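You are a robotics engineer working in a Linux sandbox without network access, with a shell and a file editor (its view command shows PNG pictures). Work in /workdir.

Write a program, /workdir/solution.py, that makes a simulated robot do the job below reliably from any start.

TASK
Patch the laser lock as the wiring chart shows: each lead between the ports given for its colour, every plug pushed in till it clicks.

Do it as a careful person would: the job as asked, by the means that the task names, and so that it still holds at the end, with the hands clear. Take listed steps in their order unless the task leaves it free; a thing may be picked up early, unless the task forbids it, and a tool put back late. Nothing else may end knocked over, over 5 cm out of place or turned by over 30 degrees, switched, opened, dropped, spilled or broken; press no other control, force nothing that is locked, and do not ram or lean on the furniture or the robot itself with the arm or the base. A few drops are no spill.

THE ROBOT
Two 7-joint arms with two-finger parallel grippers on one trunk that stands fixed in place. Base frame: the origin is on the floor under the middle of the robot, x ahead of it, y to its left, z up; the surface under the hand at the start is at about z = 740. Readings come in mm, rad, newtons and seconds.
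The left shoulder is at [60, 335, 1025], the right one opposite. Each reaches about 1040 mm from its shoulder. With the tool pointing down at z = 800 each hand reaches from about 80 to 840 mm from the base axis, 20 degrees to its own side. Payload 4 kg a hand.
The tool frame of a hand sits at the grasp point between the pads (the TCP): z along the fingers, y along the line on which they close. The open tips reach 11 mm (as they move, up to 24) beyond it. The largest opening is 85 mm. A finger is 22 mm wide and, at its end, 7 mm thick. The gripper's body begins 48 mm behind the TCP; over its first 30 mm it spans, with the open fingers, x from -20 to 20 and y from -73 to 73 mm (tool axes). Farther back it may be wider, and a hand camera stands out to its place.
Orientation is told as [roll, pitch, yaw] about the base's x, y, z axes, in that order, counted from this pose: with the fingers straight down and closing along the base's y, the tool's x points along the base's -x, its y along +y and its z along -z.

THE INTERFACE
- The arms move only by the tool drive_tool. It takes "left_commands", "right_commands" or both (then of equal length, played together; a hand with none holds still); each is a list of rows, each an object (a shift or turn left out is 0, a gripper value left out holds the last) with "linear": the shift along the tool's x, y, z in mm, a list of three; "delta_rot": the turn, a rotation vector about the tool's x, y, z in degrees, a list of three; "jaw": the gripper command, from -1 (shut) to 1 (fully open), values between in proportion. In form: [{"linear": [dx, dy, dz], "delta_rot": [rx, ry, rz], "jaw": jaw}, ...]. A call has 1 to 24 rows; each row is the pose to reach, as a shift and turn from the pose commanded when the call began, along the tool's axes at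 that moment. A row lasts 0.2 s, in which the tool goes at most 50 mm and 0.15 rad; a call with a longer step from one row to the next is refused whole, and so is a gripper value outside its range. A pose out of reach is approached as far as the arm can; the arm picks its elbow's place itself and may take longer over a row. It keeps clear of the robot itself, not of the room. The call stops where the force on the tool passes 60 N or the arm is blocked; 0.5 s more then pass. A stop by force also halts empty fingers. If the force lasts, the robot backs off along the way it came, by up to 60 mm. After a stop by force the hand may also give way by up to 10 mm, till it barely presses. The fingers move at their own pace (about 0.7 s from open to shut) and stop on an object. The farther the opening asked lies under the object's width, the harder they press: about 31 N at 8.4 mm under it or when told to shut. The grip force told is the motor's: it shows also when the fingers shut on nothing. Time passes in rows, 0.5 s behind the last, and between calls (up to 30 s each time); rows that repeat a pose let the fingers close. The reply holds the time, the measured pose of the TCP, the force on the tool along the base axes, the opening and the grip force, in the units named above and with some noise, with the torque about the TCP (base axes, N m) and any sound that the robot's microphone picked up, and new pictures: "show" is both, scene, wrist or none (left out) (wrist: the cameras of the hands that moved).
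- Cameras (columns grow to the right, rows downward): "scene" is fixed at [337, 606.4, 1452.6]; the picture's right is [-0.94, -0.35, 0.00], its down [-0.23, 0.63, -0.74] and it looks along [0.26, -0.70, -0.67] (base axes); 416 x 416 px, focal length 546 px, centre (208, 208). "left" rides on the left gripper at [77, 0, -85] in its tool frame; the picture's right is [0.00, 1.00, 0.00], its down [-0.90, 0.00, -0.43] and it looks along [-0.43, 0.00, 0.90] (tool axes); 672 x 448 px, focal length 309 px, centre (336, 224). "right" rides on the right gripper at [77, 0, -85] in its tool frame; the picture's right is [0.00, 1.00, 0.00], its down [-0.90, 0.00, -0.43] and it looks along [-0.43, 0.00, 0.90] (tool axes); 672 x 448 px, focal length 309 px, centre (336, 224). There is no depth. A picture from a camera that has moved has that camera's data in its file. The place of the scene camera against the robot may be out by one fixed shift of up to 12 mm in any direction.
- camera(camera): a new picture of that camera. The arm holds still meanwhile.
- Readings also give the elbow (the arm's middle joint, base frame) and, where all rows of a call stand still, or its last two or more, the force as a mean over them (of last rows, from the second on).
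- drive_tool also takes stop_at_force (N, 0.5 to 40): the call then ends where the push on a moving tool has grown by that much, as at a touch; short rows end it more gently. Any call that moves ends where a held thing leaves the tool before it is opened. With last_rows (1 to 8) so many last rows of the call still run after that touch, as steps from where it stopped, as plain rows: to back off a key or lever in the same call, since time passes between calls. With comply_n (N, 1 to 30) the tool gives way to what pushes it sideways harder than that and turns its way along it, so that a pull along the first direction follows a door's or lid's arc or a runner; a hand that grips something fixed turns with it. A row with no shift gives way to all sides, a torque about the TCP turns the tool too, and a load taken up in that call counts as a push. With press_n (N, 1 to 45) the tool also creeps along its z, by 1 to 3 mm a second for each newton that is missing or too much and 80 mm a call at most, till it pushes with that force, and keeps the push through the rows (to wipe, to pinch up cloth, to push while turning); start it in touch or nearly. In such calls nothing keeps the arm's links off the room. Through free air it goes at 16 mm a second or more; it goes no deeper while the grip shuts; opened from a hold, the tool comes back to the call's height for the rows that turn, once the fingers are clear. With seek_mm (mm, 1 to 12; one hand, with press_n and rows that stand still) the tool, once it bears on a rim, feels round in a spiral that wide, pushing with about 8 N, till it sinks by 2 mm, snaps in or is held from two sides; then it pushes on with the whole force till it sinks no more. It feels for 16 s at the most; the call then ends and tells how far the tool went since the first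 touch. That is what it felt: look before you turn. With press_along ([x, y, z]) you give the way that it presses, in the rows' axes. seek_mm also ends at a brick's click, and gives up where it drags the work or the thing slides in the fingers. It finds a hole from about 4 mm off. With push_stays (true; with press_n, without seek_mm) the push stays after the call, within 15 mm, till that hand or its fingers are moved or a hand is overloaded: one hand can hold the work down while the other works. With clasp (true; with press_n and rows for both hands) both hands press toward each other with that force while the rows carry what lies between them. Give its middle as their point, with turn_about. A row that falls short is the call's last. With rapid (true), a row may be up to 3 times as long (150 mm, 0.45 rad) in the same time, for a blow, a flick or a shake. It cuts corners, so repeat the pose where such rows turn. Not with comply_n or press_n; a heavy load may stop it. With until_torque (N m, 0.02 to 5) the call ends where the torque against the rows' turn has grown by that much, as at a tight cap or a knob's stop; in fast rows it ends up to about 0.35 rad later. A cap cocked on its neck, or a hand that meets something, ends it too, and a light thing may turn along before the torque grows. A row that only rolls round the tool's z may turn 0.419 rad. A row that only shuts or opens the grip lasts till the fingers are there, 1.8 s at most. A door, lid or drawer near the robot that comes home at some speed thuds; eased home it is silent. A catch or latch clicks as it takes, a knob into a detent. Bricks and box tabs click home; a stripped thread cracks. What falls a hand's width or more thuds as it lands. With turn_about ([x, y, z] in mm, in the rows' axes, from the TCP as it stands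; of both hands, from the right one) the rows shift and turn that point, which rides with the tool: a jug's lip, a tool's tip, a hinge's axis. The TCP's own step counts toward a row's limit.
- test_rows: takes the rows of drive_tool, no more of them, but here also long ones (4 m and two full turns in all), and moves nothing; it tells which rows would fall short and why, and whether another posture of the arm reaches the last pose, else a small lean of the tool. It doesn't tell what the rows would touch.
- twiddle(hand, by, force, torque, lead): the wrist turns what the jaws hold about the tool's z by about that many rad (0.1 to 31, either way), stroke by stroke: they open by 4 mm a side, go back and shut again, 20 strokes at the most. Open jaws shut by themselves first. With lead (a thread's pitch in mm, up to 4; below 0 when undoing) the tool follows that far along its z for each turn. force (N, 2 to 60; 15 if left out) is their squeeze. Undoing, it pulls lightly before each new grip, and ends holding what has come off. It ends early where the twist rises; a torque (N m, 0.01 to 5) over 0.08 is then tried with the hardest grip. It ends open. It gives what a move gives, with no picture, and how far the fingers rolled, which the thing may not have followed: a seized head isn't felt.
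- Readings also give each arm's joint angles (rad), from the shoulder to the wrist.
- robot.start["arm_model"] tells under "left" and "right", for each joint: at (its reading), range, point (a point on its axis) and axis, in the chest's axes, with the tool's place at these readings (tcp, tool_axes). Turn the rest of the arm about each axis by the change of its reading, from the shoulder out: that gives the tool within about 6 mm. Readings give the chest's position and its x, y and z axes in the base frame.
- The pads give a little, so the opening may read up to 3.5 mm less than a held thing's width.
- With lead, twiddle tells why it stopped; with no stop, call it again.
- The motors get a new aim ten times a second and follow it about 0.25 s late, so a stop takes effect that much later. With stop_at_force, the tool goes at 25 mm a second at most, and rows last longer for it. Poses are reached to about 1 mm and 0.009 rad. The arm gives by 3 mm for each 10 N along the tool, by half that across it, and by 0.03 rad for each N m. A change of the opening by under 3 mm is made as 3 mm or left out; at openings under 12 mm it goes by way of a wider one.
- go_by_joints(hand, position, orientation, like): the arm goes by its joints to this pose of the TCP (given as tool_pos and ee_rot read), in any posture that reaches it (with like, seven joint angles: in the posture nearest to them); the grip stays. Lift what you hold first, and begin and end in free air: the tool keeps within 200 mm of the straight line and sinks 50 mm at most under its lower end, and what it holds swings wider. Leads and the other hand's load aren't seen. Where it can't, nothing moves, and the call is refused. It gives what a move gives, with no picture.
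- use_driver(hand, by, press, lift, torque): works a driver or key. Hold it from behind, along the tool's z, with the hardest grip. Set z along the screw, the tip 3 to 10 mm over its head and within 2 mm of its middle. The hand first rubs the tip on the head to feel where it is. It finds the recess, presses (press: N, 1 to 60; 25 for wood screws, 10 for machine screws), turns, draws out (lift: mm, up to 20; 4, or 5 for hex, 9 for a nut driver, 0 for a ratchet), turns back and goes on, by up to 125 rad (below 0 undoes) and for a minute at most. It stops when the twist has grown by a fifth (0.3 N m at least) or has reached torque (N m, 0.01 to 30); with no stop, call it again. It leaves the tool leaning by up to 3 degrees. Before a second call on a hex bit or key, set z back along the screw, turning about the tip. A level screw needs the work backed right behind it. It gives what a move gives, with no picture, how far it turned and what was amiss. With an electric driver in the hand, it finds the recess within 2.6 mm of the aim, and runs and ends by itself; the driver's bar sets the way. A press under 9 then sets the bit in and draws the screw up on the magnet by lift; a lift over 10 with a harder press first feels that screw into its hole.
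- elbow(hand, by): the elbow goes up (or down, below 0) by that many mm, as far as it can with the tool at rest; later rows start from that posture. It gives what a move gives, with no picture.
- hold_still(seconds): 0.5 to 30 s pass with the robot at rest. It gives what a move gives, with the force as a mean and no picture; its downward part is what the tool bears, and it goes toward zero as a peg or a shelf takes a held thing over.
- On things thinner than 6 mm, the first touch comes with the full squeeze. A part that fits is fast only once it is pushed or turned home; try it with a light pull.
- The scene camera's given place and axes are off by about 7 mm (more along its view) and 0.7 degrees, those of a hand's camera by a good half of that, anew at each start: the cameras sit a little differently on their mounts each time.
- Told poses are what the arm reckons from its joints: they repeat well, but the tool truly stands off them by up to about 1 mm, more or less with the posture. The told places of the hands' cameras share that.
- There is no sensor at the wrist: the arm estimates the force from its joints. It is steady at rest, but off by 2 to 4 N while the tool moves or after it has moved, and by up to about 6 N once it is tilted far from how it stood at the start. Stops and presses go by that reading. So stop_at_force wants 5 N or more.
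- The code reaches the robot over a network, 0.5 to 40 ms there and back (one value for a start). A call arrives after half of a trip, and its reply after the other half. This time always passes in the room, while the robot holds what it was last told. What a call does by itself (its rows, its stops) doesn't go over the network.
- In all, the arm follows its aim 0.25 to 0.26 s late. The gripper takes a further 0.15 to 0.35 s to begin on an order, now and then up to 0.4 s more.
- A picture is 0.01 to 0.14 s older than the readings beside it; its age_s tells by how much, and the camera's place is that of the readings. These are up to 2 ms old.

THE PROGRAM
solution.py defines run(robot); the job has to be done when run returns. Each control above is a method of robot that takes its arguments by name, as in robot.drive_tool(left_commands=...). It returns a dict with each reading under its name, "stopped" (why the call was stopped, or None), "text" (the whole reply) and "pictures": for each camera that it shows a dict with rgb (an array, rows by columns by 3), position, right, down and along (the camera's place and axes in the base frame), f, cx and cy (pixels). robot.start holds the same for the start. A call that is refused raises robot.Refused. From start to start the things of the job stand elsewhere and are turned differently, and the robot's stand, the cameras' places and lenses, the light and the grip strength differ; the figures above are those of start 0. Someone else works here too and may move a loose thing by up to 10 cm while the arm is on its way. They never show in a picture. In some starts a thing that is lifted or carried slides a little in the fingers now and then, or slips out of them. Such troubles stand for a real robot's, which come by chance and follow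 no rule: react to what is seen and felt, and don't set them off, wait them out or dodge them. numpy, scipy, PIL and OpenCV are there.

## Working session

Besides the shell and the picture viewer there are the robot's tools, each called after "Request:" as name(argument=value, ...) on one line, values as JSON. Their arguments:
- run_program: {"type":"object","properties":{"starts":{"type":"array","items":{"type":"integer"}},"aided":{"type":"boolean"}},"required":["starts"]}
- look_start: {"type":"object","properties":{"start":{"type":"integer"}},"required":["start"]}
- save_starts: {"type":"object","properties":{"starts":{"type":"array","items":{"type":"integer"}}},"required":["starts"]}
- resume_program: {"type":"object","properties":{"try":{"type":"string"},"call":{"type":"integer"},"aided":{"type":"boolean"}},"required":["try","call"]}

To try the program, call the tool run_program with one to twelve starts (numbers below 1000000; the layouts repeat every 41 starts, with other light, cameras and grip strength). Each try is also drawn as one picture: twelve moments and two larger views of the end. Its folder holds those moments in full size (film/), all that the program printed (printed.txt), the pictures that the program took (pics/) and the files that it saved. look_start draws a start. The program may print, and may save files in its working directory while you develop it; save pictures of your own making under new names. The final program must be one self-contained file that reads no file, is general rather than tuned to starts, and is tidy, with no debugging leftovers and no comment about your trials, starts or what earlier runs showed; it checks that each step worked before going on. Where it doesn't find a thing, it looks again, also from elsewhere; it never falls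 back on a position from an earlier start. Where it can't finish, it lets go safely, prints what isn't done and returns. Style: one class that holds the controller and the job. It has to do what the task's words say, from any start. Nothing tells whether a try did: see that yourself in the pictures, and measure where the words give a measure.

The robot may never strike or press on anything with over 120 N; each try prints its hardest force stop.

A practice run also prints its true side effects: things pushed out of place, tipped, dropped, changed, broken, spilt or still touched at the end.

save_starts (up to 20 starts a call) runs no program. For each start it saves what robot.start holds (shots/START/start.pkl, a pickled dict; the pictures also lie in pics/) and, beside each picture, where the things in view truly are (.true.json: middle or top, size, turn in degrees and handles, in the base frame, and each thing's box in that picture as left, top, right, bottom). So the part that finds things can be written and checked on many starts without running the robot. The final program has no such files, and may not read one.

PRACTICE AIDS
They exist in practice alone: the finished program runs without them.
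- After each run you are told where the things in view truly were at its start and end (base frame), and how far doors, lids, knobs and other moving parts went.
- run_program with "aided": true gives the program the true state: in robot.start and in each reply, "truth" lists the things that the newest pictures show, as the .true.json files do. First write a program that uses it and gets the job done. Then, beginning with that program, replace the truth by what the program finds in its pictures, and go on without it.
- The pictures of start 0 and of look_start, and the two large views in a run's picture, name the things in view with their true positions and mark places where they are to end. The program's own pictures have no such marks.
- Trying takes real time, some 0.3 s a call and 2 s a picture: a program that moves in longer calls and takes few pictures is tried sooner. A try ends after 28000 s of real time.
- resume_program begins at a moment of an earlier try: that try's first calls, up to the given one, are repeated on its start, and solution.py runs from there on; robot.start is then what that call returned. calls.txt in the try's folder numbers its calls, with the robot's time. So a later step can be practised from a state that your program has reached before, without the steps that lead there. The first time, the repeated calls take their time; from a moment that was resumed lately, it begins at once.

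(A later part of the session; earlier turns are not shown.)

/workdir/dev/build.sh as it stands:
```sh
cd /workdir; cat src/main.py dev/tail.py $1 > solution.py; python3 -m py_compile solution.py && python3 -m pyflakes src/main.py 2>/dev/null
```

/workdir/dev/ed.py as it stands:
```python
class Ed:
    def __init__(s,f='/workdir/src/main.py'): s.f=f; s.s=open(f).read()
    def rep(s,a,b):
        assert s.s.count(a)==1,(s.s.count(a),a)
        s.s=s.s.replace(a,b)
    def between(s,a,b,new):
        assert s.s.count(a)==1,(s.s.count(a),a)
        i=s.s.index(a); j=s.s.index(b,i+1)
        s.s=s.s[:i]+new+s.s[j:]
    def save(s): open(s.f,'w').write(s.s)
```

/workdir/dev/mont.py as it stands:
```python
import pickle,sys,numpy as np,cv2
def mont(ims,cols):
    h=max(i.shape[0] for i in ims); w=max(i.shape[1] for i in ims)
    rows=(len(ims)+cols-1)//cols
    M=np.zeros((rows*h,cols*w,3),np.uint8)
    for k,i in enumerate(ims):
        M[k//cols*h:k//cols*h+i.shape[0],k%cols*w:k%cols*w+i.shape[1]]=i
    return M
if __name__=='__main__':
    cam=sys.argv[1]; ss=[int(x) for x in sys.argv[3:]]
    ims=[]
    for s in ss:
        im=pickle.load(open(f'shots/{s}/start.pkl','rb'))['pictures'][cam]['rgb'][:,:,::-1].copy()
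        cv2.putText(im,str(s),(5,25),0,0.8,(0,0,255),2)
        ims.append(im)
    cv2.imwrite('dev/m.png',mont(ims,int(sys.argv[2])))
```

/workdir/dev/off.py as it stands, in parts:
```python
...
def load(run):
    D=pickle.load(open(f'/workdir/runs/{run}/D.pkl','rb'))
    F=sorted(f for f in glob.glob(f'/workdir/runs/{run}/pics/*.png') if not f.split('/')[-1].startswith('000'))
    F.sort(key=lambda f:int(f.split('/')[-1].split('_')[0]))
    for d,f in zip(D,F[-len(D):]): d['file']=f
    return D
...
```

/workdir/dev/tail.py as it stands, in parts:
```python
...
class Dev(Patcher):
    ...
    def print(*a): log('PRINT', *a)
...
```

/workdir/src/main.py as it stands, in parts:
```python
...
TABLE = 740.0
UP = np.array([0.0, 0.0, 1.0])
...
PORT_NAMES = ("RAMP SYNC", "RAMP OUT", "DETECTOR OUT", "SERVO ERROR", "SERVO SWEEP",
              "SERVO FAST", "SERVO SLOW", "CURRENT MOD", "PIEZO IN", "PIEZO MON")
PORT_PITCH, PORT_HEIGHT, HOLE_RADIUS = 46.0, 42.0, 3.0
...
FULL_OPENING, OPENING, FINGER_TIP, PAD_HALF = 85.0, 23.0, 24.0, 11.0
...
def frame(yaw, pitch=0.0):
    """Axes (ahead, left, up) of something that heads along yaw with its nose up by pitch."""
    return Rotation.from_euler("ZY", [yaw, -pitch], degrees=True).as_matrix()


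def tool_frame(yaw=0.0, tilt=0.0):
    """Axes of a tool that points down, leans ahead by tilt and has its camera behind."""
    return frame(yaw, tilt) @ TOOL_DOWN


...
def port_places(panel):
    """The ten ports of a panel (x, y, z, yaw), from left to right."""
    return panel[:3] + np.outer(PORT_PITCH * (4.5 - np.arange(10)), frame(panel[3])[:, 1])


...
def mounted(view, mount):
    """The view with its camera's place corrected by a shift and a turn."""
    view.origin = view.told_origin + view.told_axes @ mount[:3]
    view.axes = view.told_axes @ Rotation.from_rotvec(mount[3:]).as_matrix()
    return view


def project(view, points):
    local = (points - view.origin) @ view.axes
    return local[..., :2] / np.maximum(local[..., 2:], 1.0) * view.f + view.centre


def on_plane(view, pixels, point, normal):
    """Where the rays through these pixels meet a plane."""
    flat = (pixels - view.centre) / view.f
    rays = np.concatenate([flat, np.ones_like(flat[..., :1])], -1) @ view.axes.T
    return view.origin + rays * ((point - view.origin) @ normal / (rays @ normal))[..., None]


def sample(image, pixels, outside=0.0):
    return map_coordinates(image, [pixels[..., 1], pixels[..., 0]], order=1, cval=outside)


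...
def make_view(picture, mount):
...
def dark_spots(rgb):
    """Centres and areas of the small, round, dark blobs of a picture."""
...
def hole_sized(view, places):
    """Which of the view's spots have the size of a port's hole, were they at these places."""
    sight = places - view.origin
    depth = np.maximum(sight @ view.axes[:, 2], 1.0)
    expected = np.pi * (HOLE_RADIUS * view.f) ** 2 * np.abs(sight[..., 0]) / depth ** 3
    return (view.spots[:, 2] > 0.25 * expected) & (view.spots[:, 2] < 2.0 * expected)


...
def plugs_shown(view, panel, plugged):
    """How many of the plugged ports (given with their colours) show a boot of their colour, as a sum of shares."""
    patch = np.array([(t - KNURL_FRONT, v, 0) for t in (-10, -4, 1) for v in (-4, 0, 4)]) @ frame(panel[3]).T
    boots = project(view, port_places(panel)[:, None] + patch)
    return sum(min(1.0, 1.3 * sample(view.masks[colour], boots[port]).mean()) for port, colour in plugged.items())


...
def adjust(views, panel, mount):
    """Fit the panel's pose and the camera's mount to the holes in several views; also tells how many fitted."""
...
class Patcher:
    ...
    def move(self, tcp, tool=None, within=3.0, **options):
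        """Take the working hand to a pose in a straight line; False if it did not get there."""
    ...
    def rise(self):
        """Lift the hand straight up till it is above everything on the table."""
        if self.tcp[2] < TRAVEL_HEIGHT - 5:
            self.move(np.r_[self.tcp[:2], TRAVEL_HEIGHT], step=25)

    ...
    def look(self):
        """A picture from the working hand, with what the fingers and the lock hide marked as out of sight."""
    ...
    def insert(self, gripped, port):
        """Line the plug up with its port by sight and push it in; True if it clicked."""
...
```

View /tmp/a.png

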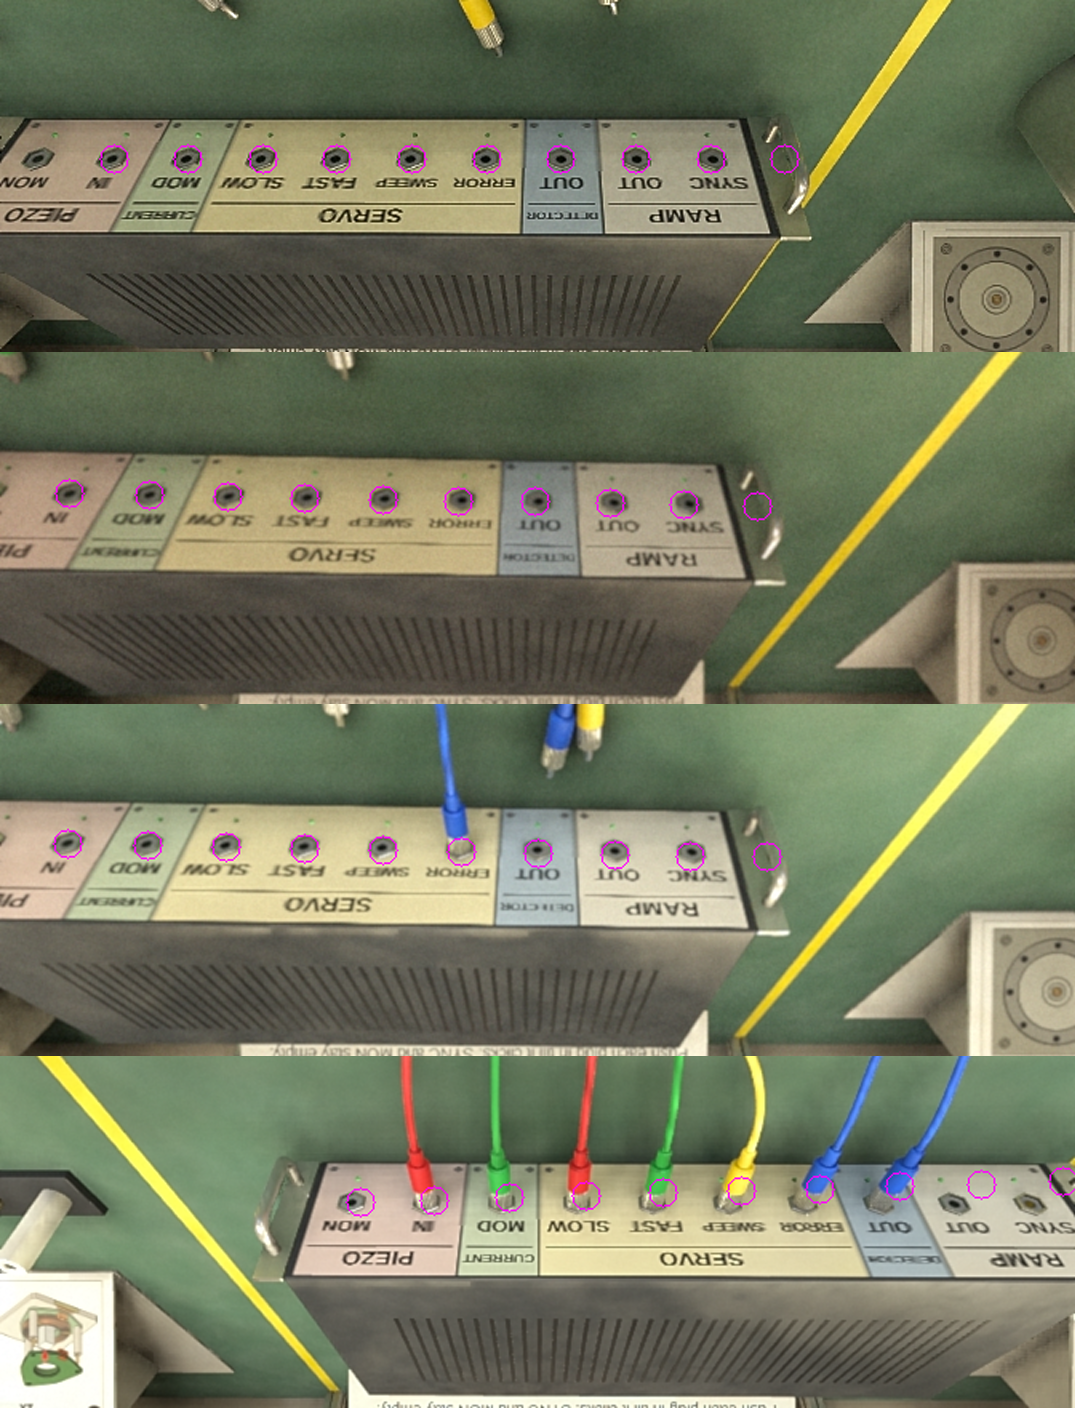

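```bash
cd /workdir; cat > /tmp/ds6.py <<'E'
import sys,os; sys.path.insert(0,'/workdir/dev')
from off import *
T=[];F=[]
for k in ('039','040','032','031'):
  for r in sorted(glob.glob(f'/workdir/runs/{k}_*')):
    run=os.path.basename(r)
    for d in load(run):
        if d['tag']!='find_panel' or not d['mount'].any(): continue
        pic=d['pic']; rgb=cv2.imread(d['file'])[:,:,::-1].copy()
        u,_,vt=np.linalg.svd(np.stack([pic["right"], pic["down"], pic["along"]], 1))
        v=mounted(SimpleNamespace(f=pic['f'],centre=np.array([pic['cx'],pic['cy']]),told_origin=np.array(pic['position']),told_axes=u@vt),d['mount'])
        g=cv2.GaussianBlur(cv2.cvtColor(rgb,cv2.COLOR_RGB2GRAY).astype(np.float32),(0,0),0.6)
        left=frame(d['panel'][3])[:,1]
        for sh,L in((0,T),(46,F),(-46,F),(40,F),(-40,F),(52,F),(-52,F)):
            b=port_places(d['panel'])[:,None]+np.outer((sh-15,sh+15),left)
            light=sample(g,project(v,b))
            if light.min()>0: L.append((round(float(light[[0,-1]].min()/np.median(light)),2),run,d['call'],sh))
T.sort();F.sort()
print(len(T),T[:12],np.percentile([t[0] for t in T],[5,50,95]));print(len(F),F[-12:],np.percentile([t[0] for t in F],[5,50,95,99]).tolist())
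E
python3 /tmp/ds6.py
```

```text
451 [(0.82, '039_start65', 57, 0), (0.82, '040_start107', 46, 0), (0.83, '040_start107', 83, 0), (0.83, '040_start107', 153, 0), (0.84, '039_start70', 56, 0), (0.84, '040_start107', 134, 0), (0.85, '032_start52', 81, 0), (0.85, '039_start65', 84, 0), (0.85, '039_start67', 55, 0), (0.85, '040_start108', 46, 0), (0.86, '032_start52', 109, 0), (0.86, '032_start58', 87, 0)] [0.9 0.9 1. ]
2545 [(0.88, '040_start111', 305, 52), (0.88, '040_start111', 388, 52), (0.89, '032_start55', 204, -52), (0.89, '032_start55', 232, -52), (0.89, '032_start57', 261, 52), (0.89, '032_start58', 207, 52), (0.89, '039_start65', 138, -52), (0.9, '039_start65', 249, -52), (0.9, '039_start67', 267, 52), (0.91, '039_start65', 195, -52), (0.91, '040_start111', 402, 52), (0.94, '039_start65', 167, -52)] [0.26, 0.61, 0.78, 0.84]
```

```bash
cd /workdir; sed -i 's/np.outer((sh-15,sh+15),left)/np.outer(sh+np.r_[-19:-12,13:20],left)/; s/for sh,L in((0,T)/for sh,L in((0,T),(2,T),(-2,T)/' /tmp/ds6.py; sed -i 's/np.percentile(\[t\[0\] for t in T\],\[5,50,95\])/np.percentile([t[0] for t in T],[1,5,50,95]).tolist()/' /tmp/ds6.py; python3 /tmp/ds6.py
sed -i 's/np.r_\[-19:-12,13:20\]/np.r_[-17:-12,13:18]/; s/light\[\[0,-1\]\].min()/min(light[[0,-1]].reshape(4,-1).mean(1))/' /tmp/ds6.py;  python3 /tmp/ds6.py
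```

```text
1287 [(0.58, '032_start50', 204, -2), (0.59, '032_start50', 232, -2), (0.6, '031_start100', 308, -2), (0.61, '031_start101', 339, -2), (0.62, '031_start101', 445, -2), (0.63, '031_start101', 250, -2), (0.65, '031_start101', 325, -2), (0.66, '031_start100', 280, -2), (0.66, '039_start65', 195, -2), (0.67, '031_start101', 293, -2), (0.67, '032_start50', 176, -2), (0.67, '032_start52', 81, 2)] [0.68, 0.76, 0.9, 0.97]
2521 [(0.77, '032_start58', 268, 52), (0.77, '039_start63', 221, 52), (0.77, '040_start107', 400, 52), (0.77, '040_start108', 399, 52), (0.77, '040_start111', 361, 52), (0.77, '040_start111', 388, 52), (0.78, '032_start58', 236, 52), (0.78, '040_start108', 369, 52), (0.78, '040_start111', 402, 52), (0.78, '040_start138', 403, -52), (0.79, '040_start111', 433, -52), (0.8, '040_start111', 433, 52)] [0.25, 0.41, 0.69, 0.76]
1319 [(0.81, '040_start107', 46, 2), (0.82, '039_start65', 57, 0), (0.83, '039_start65', 57, -2), (0.83, '039_start70', 56, -2), (0.83, '040_start107', 46, 0), (0.83, '040_start107', 83, 0), (0.83, '040_start107', 83, 2), (0.83, '040_start107', 134, 2), (0.83, '040_start107', 153, 2), (0.84, '039_start65', 57, 2), (0.84, '039_start70', 56, 0), (0.84, '039_start70', 56, 2)] [0.84, 0.87, 0.94, 1.0]
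2535 [(0.86, '039_start65', 138, -52), (0.86, '039_start67', 267, 52), (0.86, '040_start110', 331, 52), (0.86, '040_start111', 388, 52), (0.86, '040_start111', 402, 52), (0.87, '040_start111', 305, 52), (0.87, '040_start111', 375, 52), (0.88, '039_start65', 222, -52), (0.88, '039_start65', 249, -52), (0.9, '039_start65', 167, -52), (0.9, '039_start65', 195, -52), (0.91, '032_start57', 261, 52)] [0.33, 0.61, 0.77, 0.83]
```

```bash
cd /workdir; cat > /tmp/ds6.py <<'E'
import sys,os; sys.path.insert(0,'/workdir/dev')
from off import *
T=[];F=[]
for k in ('039','040','032','031'):
  for r in sorted(glob.glob(f'/workdir/runs/{k}_*')):
    run=os.path.basename(r)
    for d in load(run):
        if d['tag']!='find_panel' or not d['mount'].any(): continue
        pic=d['pic']; rgb=cv2.imread(d['file'])[:,:,::-1].copy()
        u,_,vt=np.linalg.svd(np.stack([pic["right"], pic["down"], pic["along"]], 1))
        v=mounted(SimpleNamespace(f=pic['f'],centre=np.array([pic['cx'],pic['cy']]),told_origin=np.array(pic['position']),told_axes=u@vt),d['mount'])
        g=cv2.cvtColor(rgb,cv2.COLOR_RGB2GRAY).astype(np.float32)
        left=frame(d['panel'][3])[:,1]
        for sh,L in[(0,T),(1,T),(-1,T)]+[(s*a,F) for s in(1,-1) for a in range(20,60,3)]:
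            b=port_places(d['panel'])[[0,-1],None]+np.outer(sh+np.r_[-18:-11,-6:7:2,12:19],left)
            light=sample(g,project(v,b))
            if light.min()>0:
                a,m,c=light.reshape(2,3,7).mean(2).T
                e=(m/np.minimum(a,c))
                L.append((round(float(e.max()),2),run,d['call'],sh))
T.sort();F.sort()
print(len(T),T[-8:],np.percentile([t[0] for t in T],[5,50,95,99]).tolist());print(len(F),F[:12],np.percentile([t[0] for t in F],[.1,1,5,50]).tolist())
E
python3 /tmp/ds6.py
```

```text
1301 [(0.53, '039_start64', 103, 1), (0.53, '039_start64', 192, 1), (0.53, '039_start68', 142, -1), (0.53, '040_start109', 51, -1), (0.53, '040_start146', 234, 1), (0.87, '032_start54', 557, 1), (0.94, '032_start54', 557, 0), (1.02, '032_start54', 557, -1)] [0.39, 0.44, 0.5, 0.52]
11993 [(0.79, '032_start47', 200, 50), (0.82, '032_start47', 232, 50), (0.82, '040_start138', 135, -50), (0.83, '032_start47', 200, 47), (0.83, '040_start138', 53, -50), (0.84, '031_start103', 213, 50), (0.85, '031_start100', 338, -50), (0.85, '031_start103', 233, 50), (0.85, '032_start54', 138, 47), (0.85, '032_start54', 304, 47), (0.85, '032_start54', 332, 50), (0.85, '040_start138', 88, -47)] [0.85, 0.92, 0.98, 1.37]
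```

```bash
cd /workdir/dev; python3 - <<'E'
from ed import Ed
e=Ed()
e.rep('''    view.spots = dark_spots(view.rgb)
''','''    view.grey = cv2.GaussianBlur(cv2.cvtColor(view.rgb, cv2.COLOR_RGB2GRAY).astype(np.float32), (0, 0), 0.6)
    view.spots = dark_spots(view.grey)
''')
e.rep('''def dark_spots(rgb):
    """Centres and areas of the small, round, dark blobs of a picture."""
    grey = cv2.GaussianBlur(cv2.cvtColor(rgb, cv2.COLOR_RGB2GRAY).astype(np.float32), (0, 0), 0.6)
''','''def dark_spots(grey):
    """Centres and areas of the small, round, dark blobs of a grey picture."""
''')
e.rep('''def find_port_row(view, height, plugged):
''','''def on_light_plate(view, places):
    """Which of these places are much darker than what lies to both sides of them, as an open port is."""
    offsets = np.outer(np.r_[-18:-11, -6:7:2, 12:19], (0, 1, 0)).reshape(3, 7, 3)
    right, middle, left = sample(view.grey, project(view, places[:, None, None] + offsets)).mean(2).T
    return middle < 0.66 * np.minimum(left, right)


def find_port_row(view, height, plugged):
''')
e.between('''    best, best_score = None, 7.0
''','''    return best
''','''    best, best_score = None, 7.0
    for left, right in product(places[on_light_plate(view, places)], repeat=2):
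        span = left - right
        stretch = abs(np.linalg.norm(span) / (9 * PORT_PITCH) - 1)
        if stretch < 0.06 and span[1] > 2 * abs(span[0]):
            panel = np.r_[(left + right) / 2, np.degrees(np.arctan2(-span[0], span[1]))]
            holes = np.delete(np.linspace(left, right, len(PORT_NAMES)), list(plugged), axis=0)
            miss = np.linalg.norm(holes[:, None] - places, axis=2).min(1)
            score = sum(miss < 4) + plugs_shown(view, panel, plugged) - 0.01 * np.minimum(miss, 4).sum() - 10 * stretch
            if score > best_score:
                best, best_score = panel, score
''')
e.rep('''        height = self.panel[2] if self.prepared else TABLE + PORT_HEIGHT
        self.rise()
        for x, y, z in ((400, 0, 240), (420, -90, 220), (420, 90, 220), (470, 0, 200), (370, 0, 280)):
            if self.move(np.array([x, y, TABLE + z]), tool_frame(0, 35), opening=FULL_OPENING, rest=3):
                panel = find_port_row(self.look(), height, self.plugged)
''','''        middle, height = self.panel[1:3] if self.prepared else (0.0, TABLE + PORT_HEIGHT)
        self.rise()
        for x, y, z in ((400, np.clip(middle, -70, 70), 240), (400, -90, 240), (400, 90, 240),
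                        (470, 0, 200), (370, 0, 280)):
            if self.move(np.array([x, y, TABLE + z]), tool_frame(0, 35), opening=FULL_OPENING, rest=3):
                view = self.look()
                # Holes far to the side look pale, so the camera's exposure is evened out first.
                view.spots = dark_spots(view.grey * 165 / np.percentile(view.grey, 90))
                panel = find_port_row(view, height, self.plugged)
''')
e.save()
E
cat > /tmp/ds7.py <<'E'
import sys,os; sys.path.insert(0,'/workdir/dev')
from off import *
from multiprocessing import Pool
W={1:'yellow',4:'yellow',2:'blue',3:'blue',5:'green',7:'green',6:'red',8:'red'}
def job(run):
    try: D=load(run)
    except Exception as e: return run,[]
    R=[]
    ref={}
    for d in D:
        if d.get('panel') is not None and d['mount'].any(): ref.setdefault(d['hand'],d)
    for d in D:
        if d.get('tag')!='find_panel' or 'file' not in d or 'filled' not in d: continue
        init=not d['mount'].any()
        if d['hand'] not in ref: continue
        panel=ref[d['hand']]['panel'] if init else d['panel']
        p=dict(d['pic']); p['rgb']=cv2.imread(d['file'])[:,:,::-1].copy()
        v=make_view(p,d['mount']); pl=port_places(panel); uv=project(v,pl)
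        e=project(v,pl[[0,-1]]+[[0,18,0],[0,-18,0]])
        ins=((e[:,0]>4)&(e[:,0]<667)).all()
        plugged={k:W[k] for k in d['filled']}
        res={}
        for k in (150,165,180):
            v.spots=dark_spots(v.grey*k/np.percentile(v.grey,90))
            r=find_port_row(v,panel[2],plugged); res[k]=-1 if r is None else round(float(np.linalg.norm(port_places(r)-pl,axis=1).max()),1)
        R.append((d['call'],ins,init,res))
    return run,R
if __name__=='__main__':
    runs=[os.path.basename(r) for r in sorted(glob.glob(f'/workdir/runs/0[1-4]*_*')) if int(os.path.basename(r)[:3])>=15]
    with Pool(2) as P: out=P.map(job,runs)
    rows=[(run,*r) for run,R in out for r in R]
    print(len(rows),'initial',sum(r[3] for r in rows))
    for name in rows[0][4]:
        print(name,'missed',[(r[0][:3]+'/'+r[0][9:],r[1]) for r in rows if r[2] and r[4][name]<0],'\n  wrong',[(r[0][:3]+'/'+r[0][9:],r[1],r[4][name]) for r in rows if r[4][name]>(16 if r[3] else 3)])
E
time python3 /tmp/ds7.py; awk 'length>120' /workdir/src/main.py
```

```text
1180 initial 81
150 missed [('027/20', 417), ('027/20', 423), ('027/22', 456), ('027/22', 458), ('027/22', 464), ('027/26', 372), ('027/26', 374), ('027/26', 376), ('027/26', 378), ('027/26', 380), ('030/38', 4), ('030/38', 85), ('030/38', 113), ('030/38', 142), ('030/38', 203), ('030/38', 260), ('032/54', 557), ('039/68', 172)] 
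  wrong [('019/11', 437, 29.1), ('024/26', 240, 8.0), ('024/26', 300, 17.9), ('024/26', 323, 25.4), ('026/22', 392, 4.6), ('026/22', 747, 11.5), ('027/22', 330, 5.3), ('027/26', 184, 13.8), ('028/33', 288, 6.7), ('028/33', 315, 3.2), ('028/33', 333, 3.2), ('028/33', 360, 3.5), ('028/33', 387, 6.1), ('036/54', 43, 11.8), ('037/54', 41, 21.0)]
165 missed [('027/20', 417), ('027/20', 423), ('027/22', 456), ('027/22', 458), ('027/22', 464), ('027/26', 372), ('027/26', 374), ('027/26', 376), ('027/26', 378), ('027/26', 380), ('032/54', 557)] 
  wrong [('019/11', 437, 29.1), ('024/26', 240, 8.0), ('024/26', 300, 17.7), ('024/26', 323, 25.3), ('026/22', 392, 4.5), ('026/22', 747, 11.6), ('027/22', 330, 5.2), ('027/26', 184, 13.8), ('028/33', 288, 6.6), ('028/33', 315, 3.2), ('028/33', 324, 6.9), ('028/33', 333, 3.3), ('028/33', 360, 3.5), ('028/33', 378, 6.4), ('028/33', 387, 6.1), ('028/33', 432, 19.2), ('036/54', 43, 11.7), ('037/54', 41, 20.7)]
180 missed [('027/20', 417), ('027/20', 423), ('027/22', 456), ('027/22', 458), ('027/22', 464), ('027/26', 372), ('027/26', 374), ('027/26', 376), ('027/26', 378), ('027/26', 380), ('032/54', 557)] 
  wrong [('019/11', 437, 29.1), ('024/26', 240, 7.9), ('024/26', 300, 17.9), ('024/26', 323, 25.2), ('026/22', 392, 4.6), ('026/22', 747, 11.5), ('027/22', 330, 5.3), ('027/26', 184, 13.8), ('028/33', 288, 6.6), ('028/33', 315, 3.2), ('028/33', 333, 3.2), ('028/33', 360, 3.4), ('028/33', 387, 6.0), ('028/33', 405, 5.9), ('036/54', 43, 11.6), ('037/54', 41, 20.9)]
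real	0m36.998s
user	1m4.906s
sys	0m2.083s
```

```bash
cd /workdir; cat > /tmp/ds5.py <<'E'
import sys; sys.path.insert(0,'/tmp'); sys.argv=sys.argv[:1]
from ds7 import *
ims=[]
for run,call in(('028_start33',324),('028_start33',378),('028_start33',432),('032_start54',557),('027_start20',417),('027_start26',372)):
    d=[d for d in load(run) if d['call']==call][0]
    p=dict(d['pic']); p['rgb']=cv2.imread(d['file'])[:,:,::-1].copy()
    v=make_view(p,d['mount']); v.spots=dark_spots(v.grey*165/np.percentile(v.grey,90))
    r=find_port_row(v,d['panel'][2],{k:W[k] for k in d['filled']})
    im=v.rgb[:,:,::-1].copy()
    if r is not None:
      for u in project(v,port_places(r)): cv2.circle(im,tuple(np.round(u).astype(int).tolist()),9,(255,0,255),1)
    for u in project(v,port_places(d['panel'])): cv2.circle(im,tuple(np.round(u).astype(int).tolist()),1,(255,255,0),1)
    ims.append(cv2.resize(im[70:220],None,fx=1.6,fy=1.6,interpolation=cv2.INTER_CUBIC))
cv2.imwrite('/tmp/a.png',np.vstack(ims))
E
python3 /tmp/ds5.py
```

```text
(no output)
```

View /tmp/a.png

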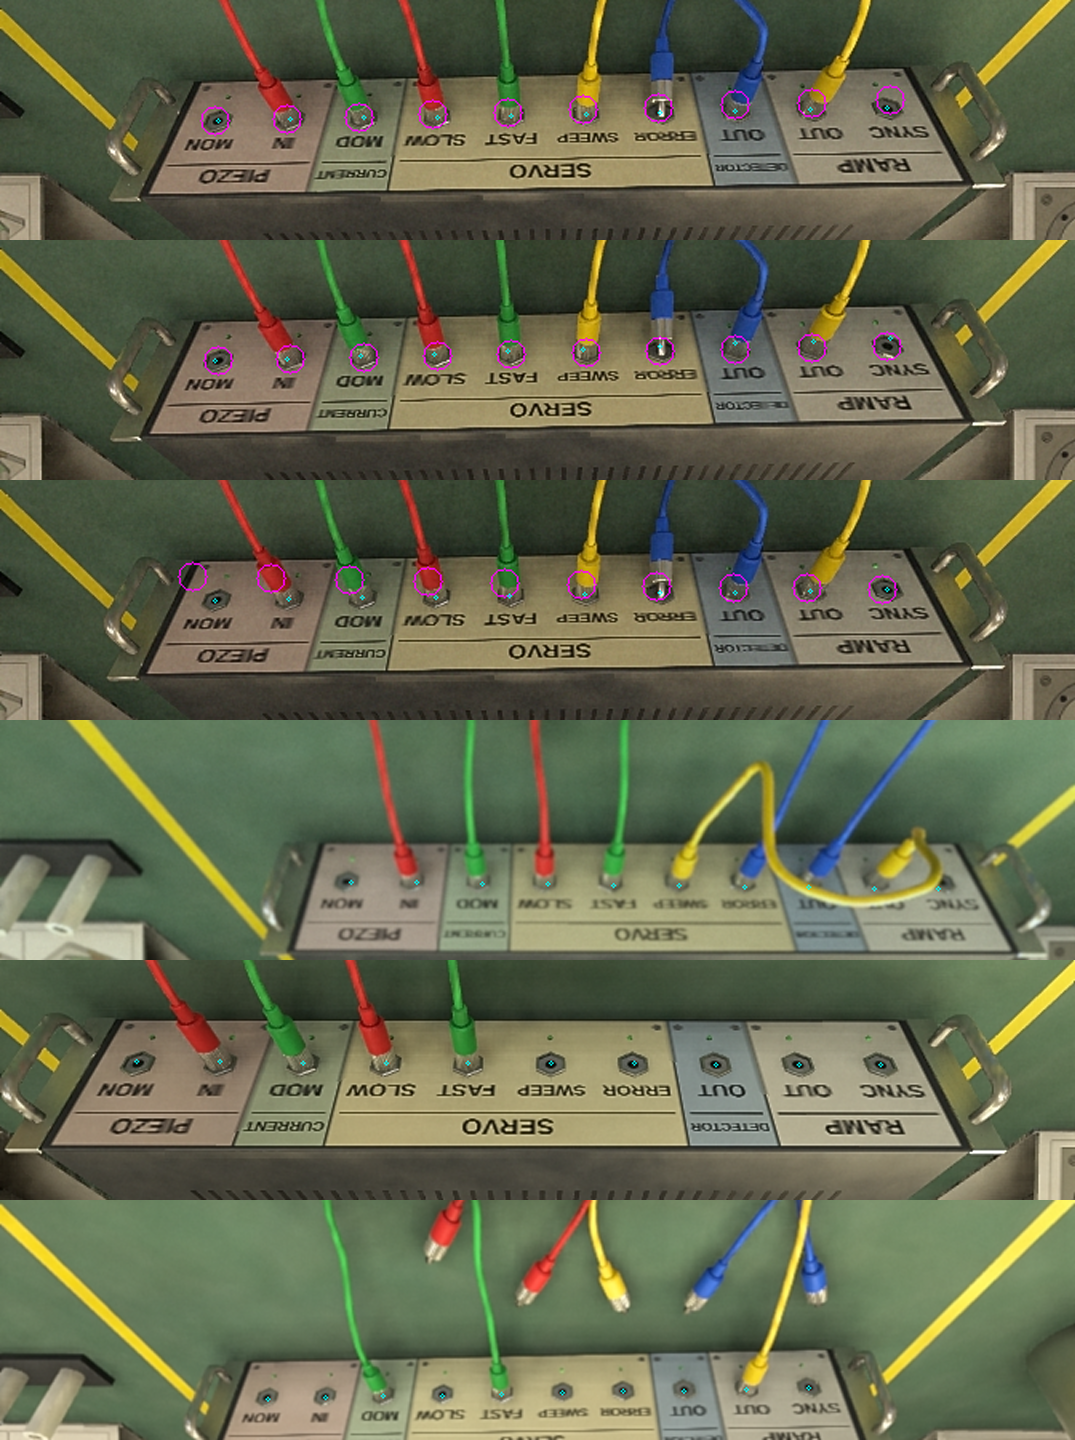

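```bash
cd /workdir/dev; python3 - <<'E'
from ed import Ed
e=Ed()
e.between('''def on_light_plate(view, places):
''','''def adjust(''','''def shade(view, places):
    """How light these places are against what lies to both sides of them; under 0.6 for an open port."""
    offsets = np.outer(np.r_[-18:-11, -6:7:2, 12:19], (0, 1, 0)).reshape(3, 7, 3)
    right, middle, left = sample(view.grey, project(view, places[:, None, None] + offsets)).mean(2).T
    return middle / np.maximum(np.minimum(left, right), 1.0)


def find_port_row(view, height, plugged):
    """The panel whose ports show in the view at this height, both end holes among them, or None."""
    places = on_plane(view, view.spots[:, :2], height * UP, UP)
    places = places[hole_sized(view, places) & (places[:, 0] > view.origin[0])]
    ends = [(place, value) for place, value in zip(places, shade(view, places)) if 0 < value < 0.6]
    best, best_score = None, 7.0
    for (left, left_shade), (right, right_shade) in product(ends, repeat=2):
        span = left - right
        stretch = abs(np.linalg.norm(span) / (9 * PORT_PITCH) - 1)
        if stretch < 0.06 and span[1] > 2 * abs(span[0]):
            panel = np.r_[(left + right) / 2, np.degrees(np.arctan2(-span[0], span[1]))]
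            holes = np.delete(np.linspace(left, right, len(PORT_NAMES)), list(plugged), axis=0)
            miss = np.linalg.norm(holes[:, None] - places, axis=2).min(1)
            score = (sum(miss < 4) + plugs_shown(view, panel, plugged) + 5 * (0.9 - left_shade - right_shade)
                     - 0.01 * np.minimum(miss, 4).sum() - 10 * stretch)
            if score > best_score:
                best, best_score = panel, score
    return best


''')
e.save()
E
python3 /tmp/ds7.py; python3 - <<'E'
import sys; sys.path.insert(0,'/workdir/dev')
from off import *
for run,c in(('027_start20',417),('027_start22',456),('027_start26',372)):
    print([d['filled'] for d in load(run) if d['call']==c])
E
```

```text
1180 initial 81
150 missed [('027/20', 417), ('027/20', 423), ('027/22', 456), ('027/22', 458), ('027/22', 464), ('027/26', 372), ('027/26', 374), ('027/26', 376), ('027/26', 378), ('027/26', 380), ('030/38', 4), ('030/38', 85), ('030/38', 113), ('030/38', 142), ('030/38', 203), ('030/38', 260), ('032/54', 557), ('039/68', 172)] 
  wrong [('019/11', 437, 29.1), ('024/26', 240, 8.0), ('024/26', 300, 17.9), ('024/26', 323, 25.4), ('026/22', 392, 4.6), ('026/22', 747, 11.5), ('027/22', 330, 5.3), ('027/26', 184, 13.8), ('028/33', 288, 6.7), ('028/33', 315, 3.2), ('028/33', 333, 3.2), ('028/33', 360, 3.5), ('028/33', 378, 6.4), ('028/33', 387, 6.1), ('036/54', 43, 11.8), ('037/54', 41, 21.0)]
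165 missed [('027/20', 417), ('027/20', 423), ('027/22', 456), ('027/22', 458), ('027/22', 464), ('027/26', 372), ('027/26', 374), ('027/26', 376), ('027/26', 378), ('027/26', 380), ('032/54', 557)] 
  wrong [('019/11', 437, 29.1), ('024/26', 240, 8.0), ('024/26', 300, 17.7), ('024/26', 323, 25.3), ('026/22', 392, 4.5), ('026/22', 747, 11.6), ('027/22', 330, 5.2), ('027/26', 184, 13.8), ('028/33', 288, 6.6), ('028/33', 315, 3.2), ('028/33', 333, 3.3), ('028/33', 360, 3.5), ('028/33', 378, 6.4), ('028/33', 387, 6.1), ('036/54', 43, 11.7), ('037/54', 41, 20.7)]
180 missed [('027/20', 417), ('027/20', 423), ('027/22', 456), ('027/22', 458), ('027/22', 464), ('027/26', 372), ('027/26', 374), ('027/26', 376), ('027/26', 378), ('027/26', 380), ('032/54', 557)] 
  wrong [('019/11', 437, 29.1), ('024/26', 240, 7.9), ('024/26', 300, 17.9), ('024/26', 323, 25.2), ('026/22', 392, 4.6), ('026/22', 747, 11.5), ('027/22', 330, 5.3), ('027/26', 184, 13.8), ('028/33', 288, 6.6), ('028/33', 315, 3.2), ('028/33', 333, 3.2), ('028/33', 360, 3.4), ('028/33', 378, 6.3), ('028/33', 387, 6.0), ('036/54', 43, 11.6), ('037/54', 41, 20.9)]
[{1, 2, 3, 4, 5, 6, 7, 8}]
[{1, 2, 3, 4, 5, 6, 7, 8}]
[{1, 2, 3, 4, 5, 6, 7, 8}]
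```

```bash
cd /workdir; sed -i 's/view.grey \* 165 \//view.grey * 170 \//' src/main.py; grep -n "170 /" src/main.py; awk 'length>120' src/main.py; cp src/main.py src/v11.py; bash dev/build.sh; tail -3 solution.py
```

```text
631:                view.spots = dark_spots(view.grey * 170 / np.percentile(view.grey, 90))
    finally:
        open('log.txt', 'w').write('\n'.join(LOG) + '\n'); pickle.dump(d.D, open('D.pkl', 'wb'))
        real(len(d.filled), 'filled; t', d.now['time_s'], '; notes', sum(l.startswith('PRINT') for l in LOG))
```

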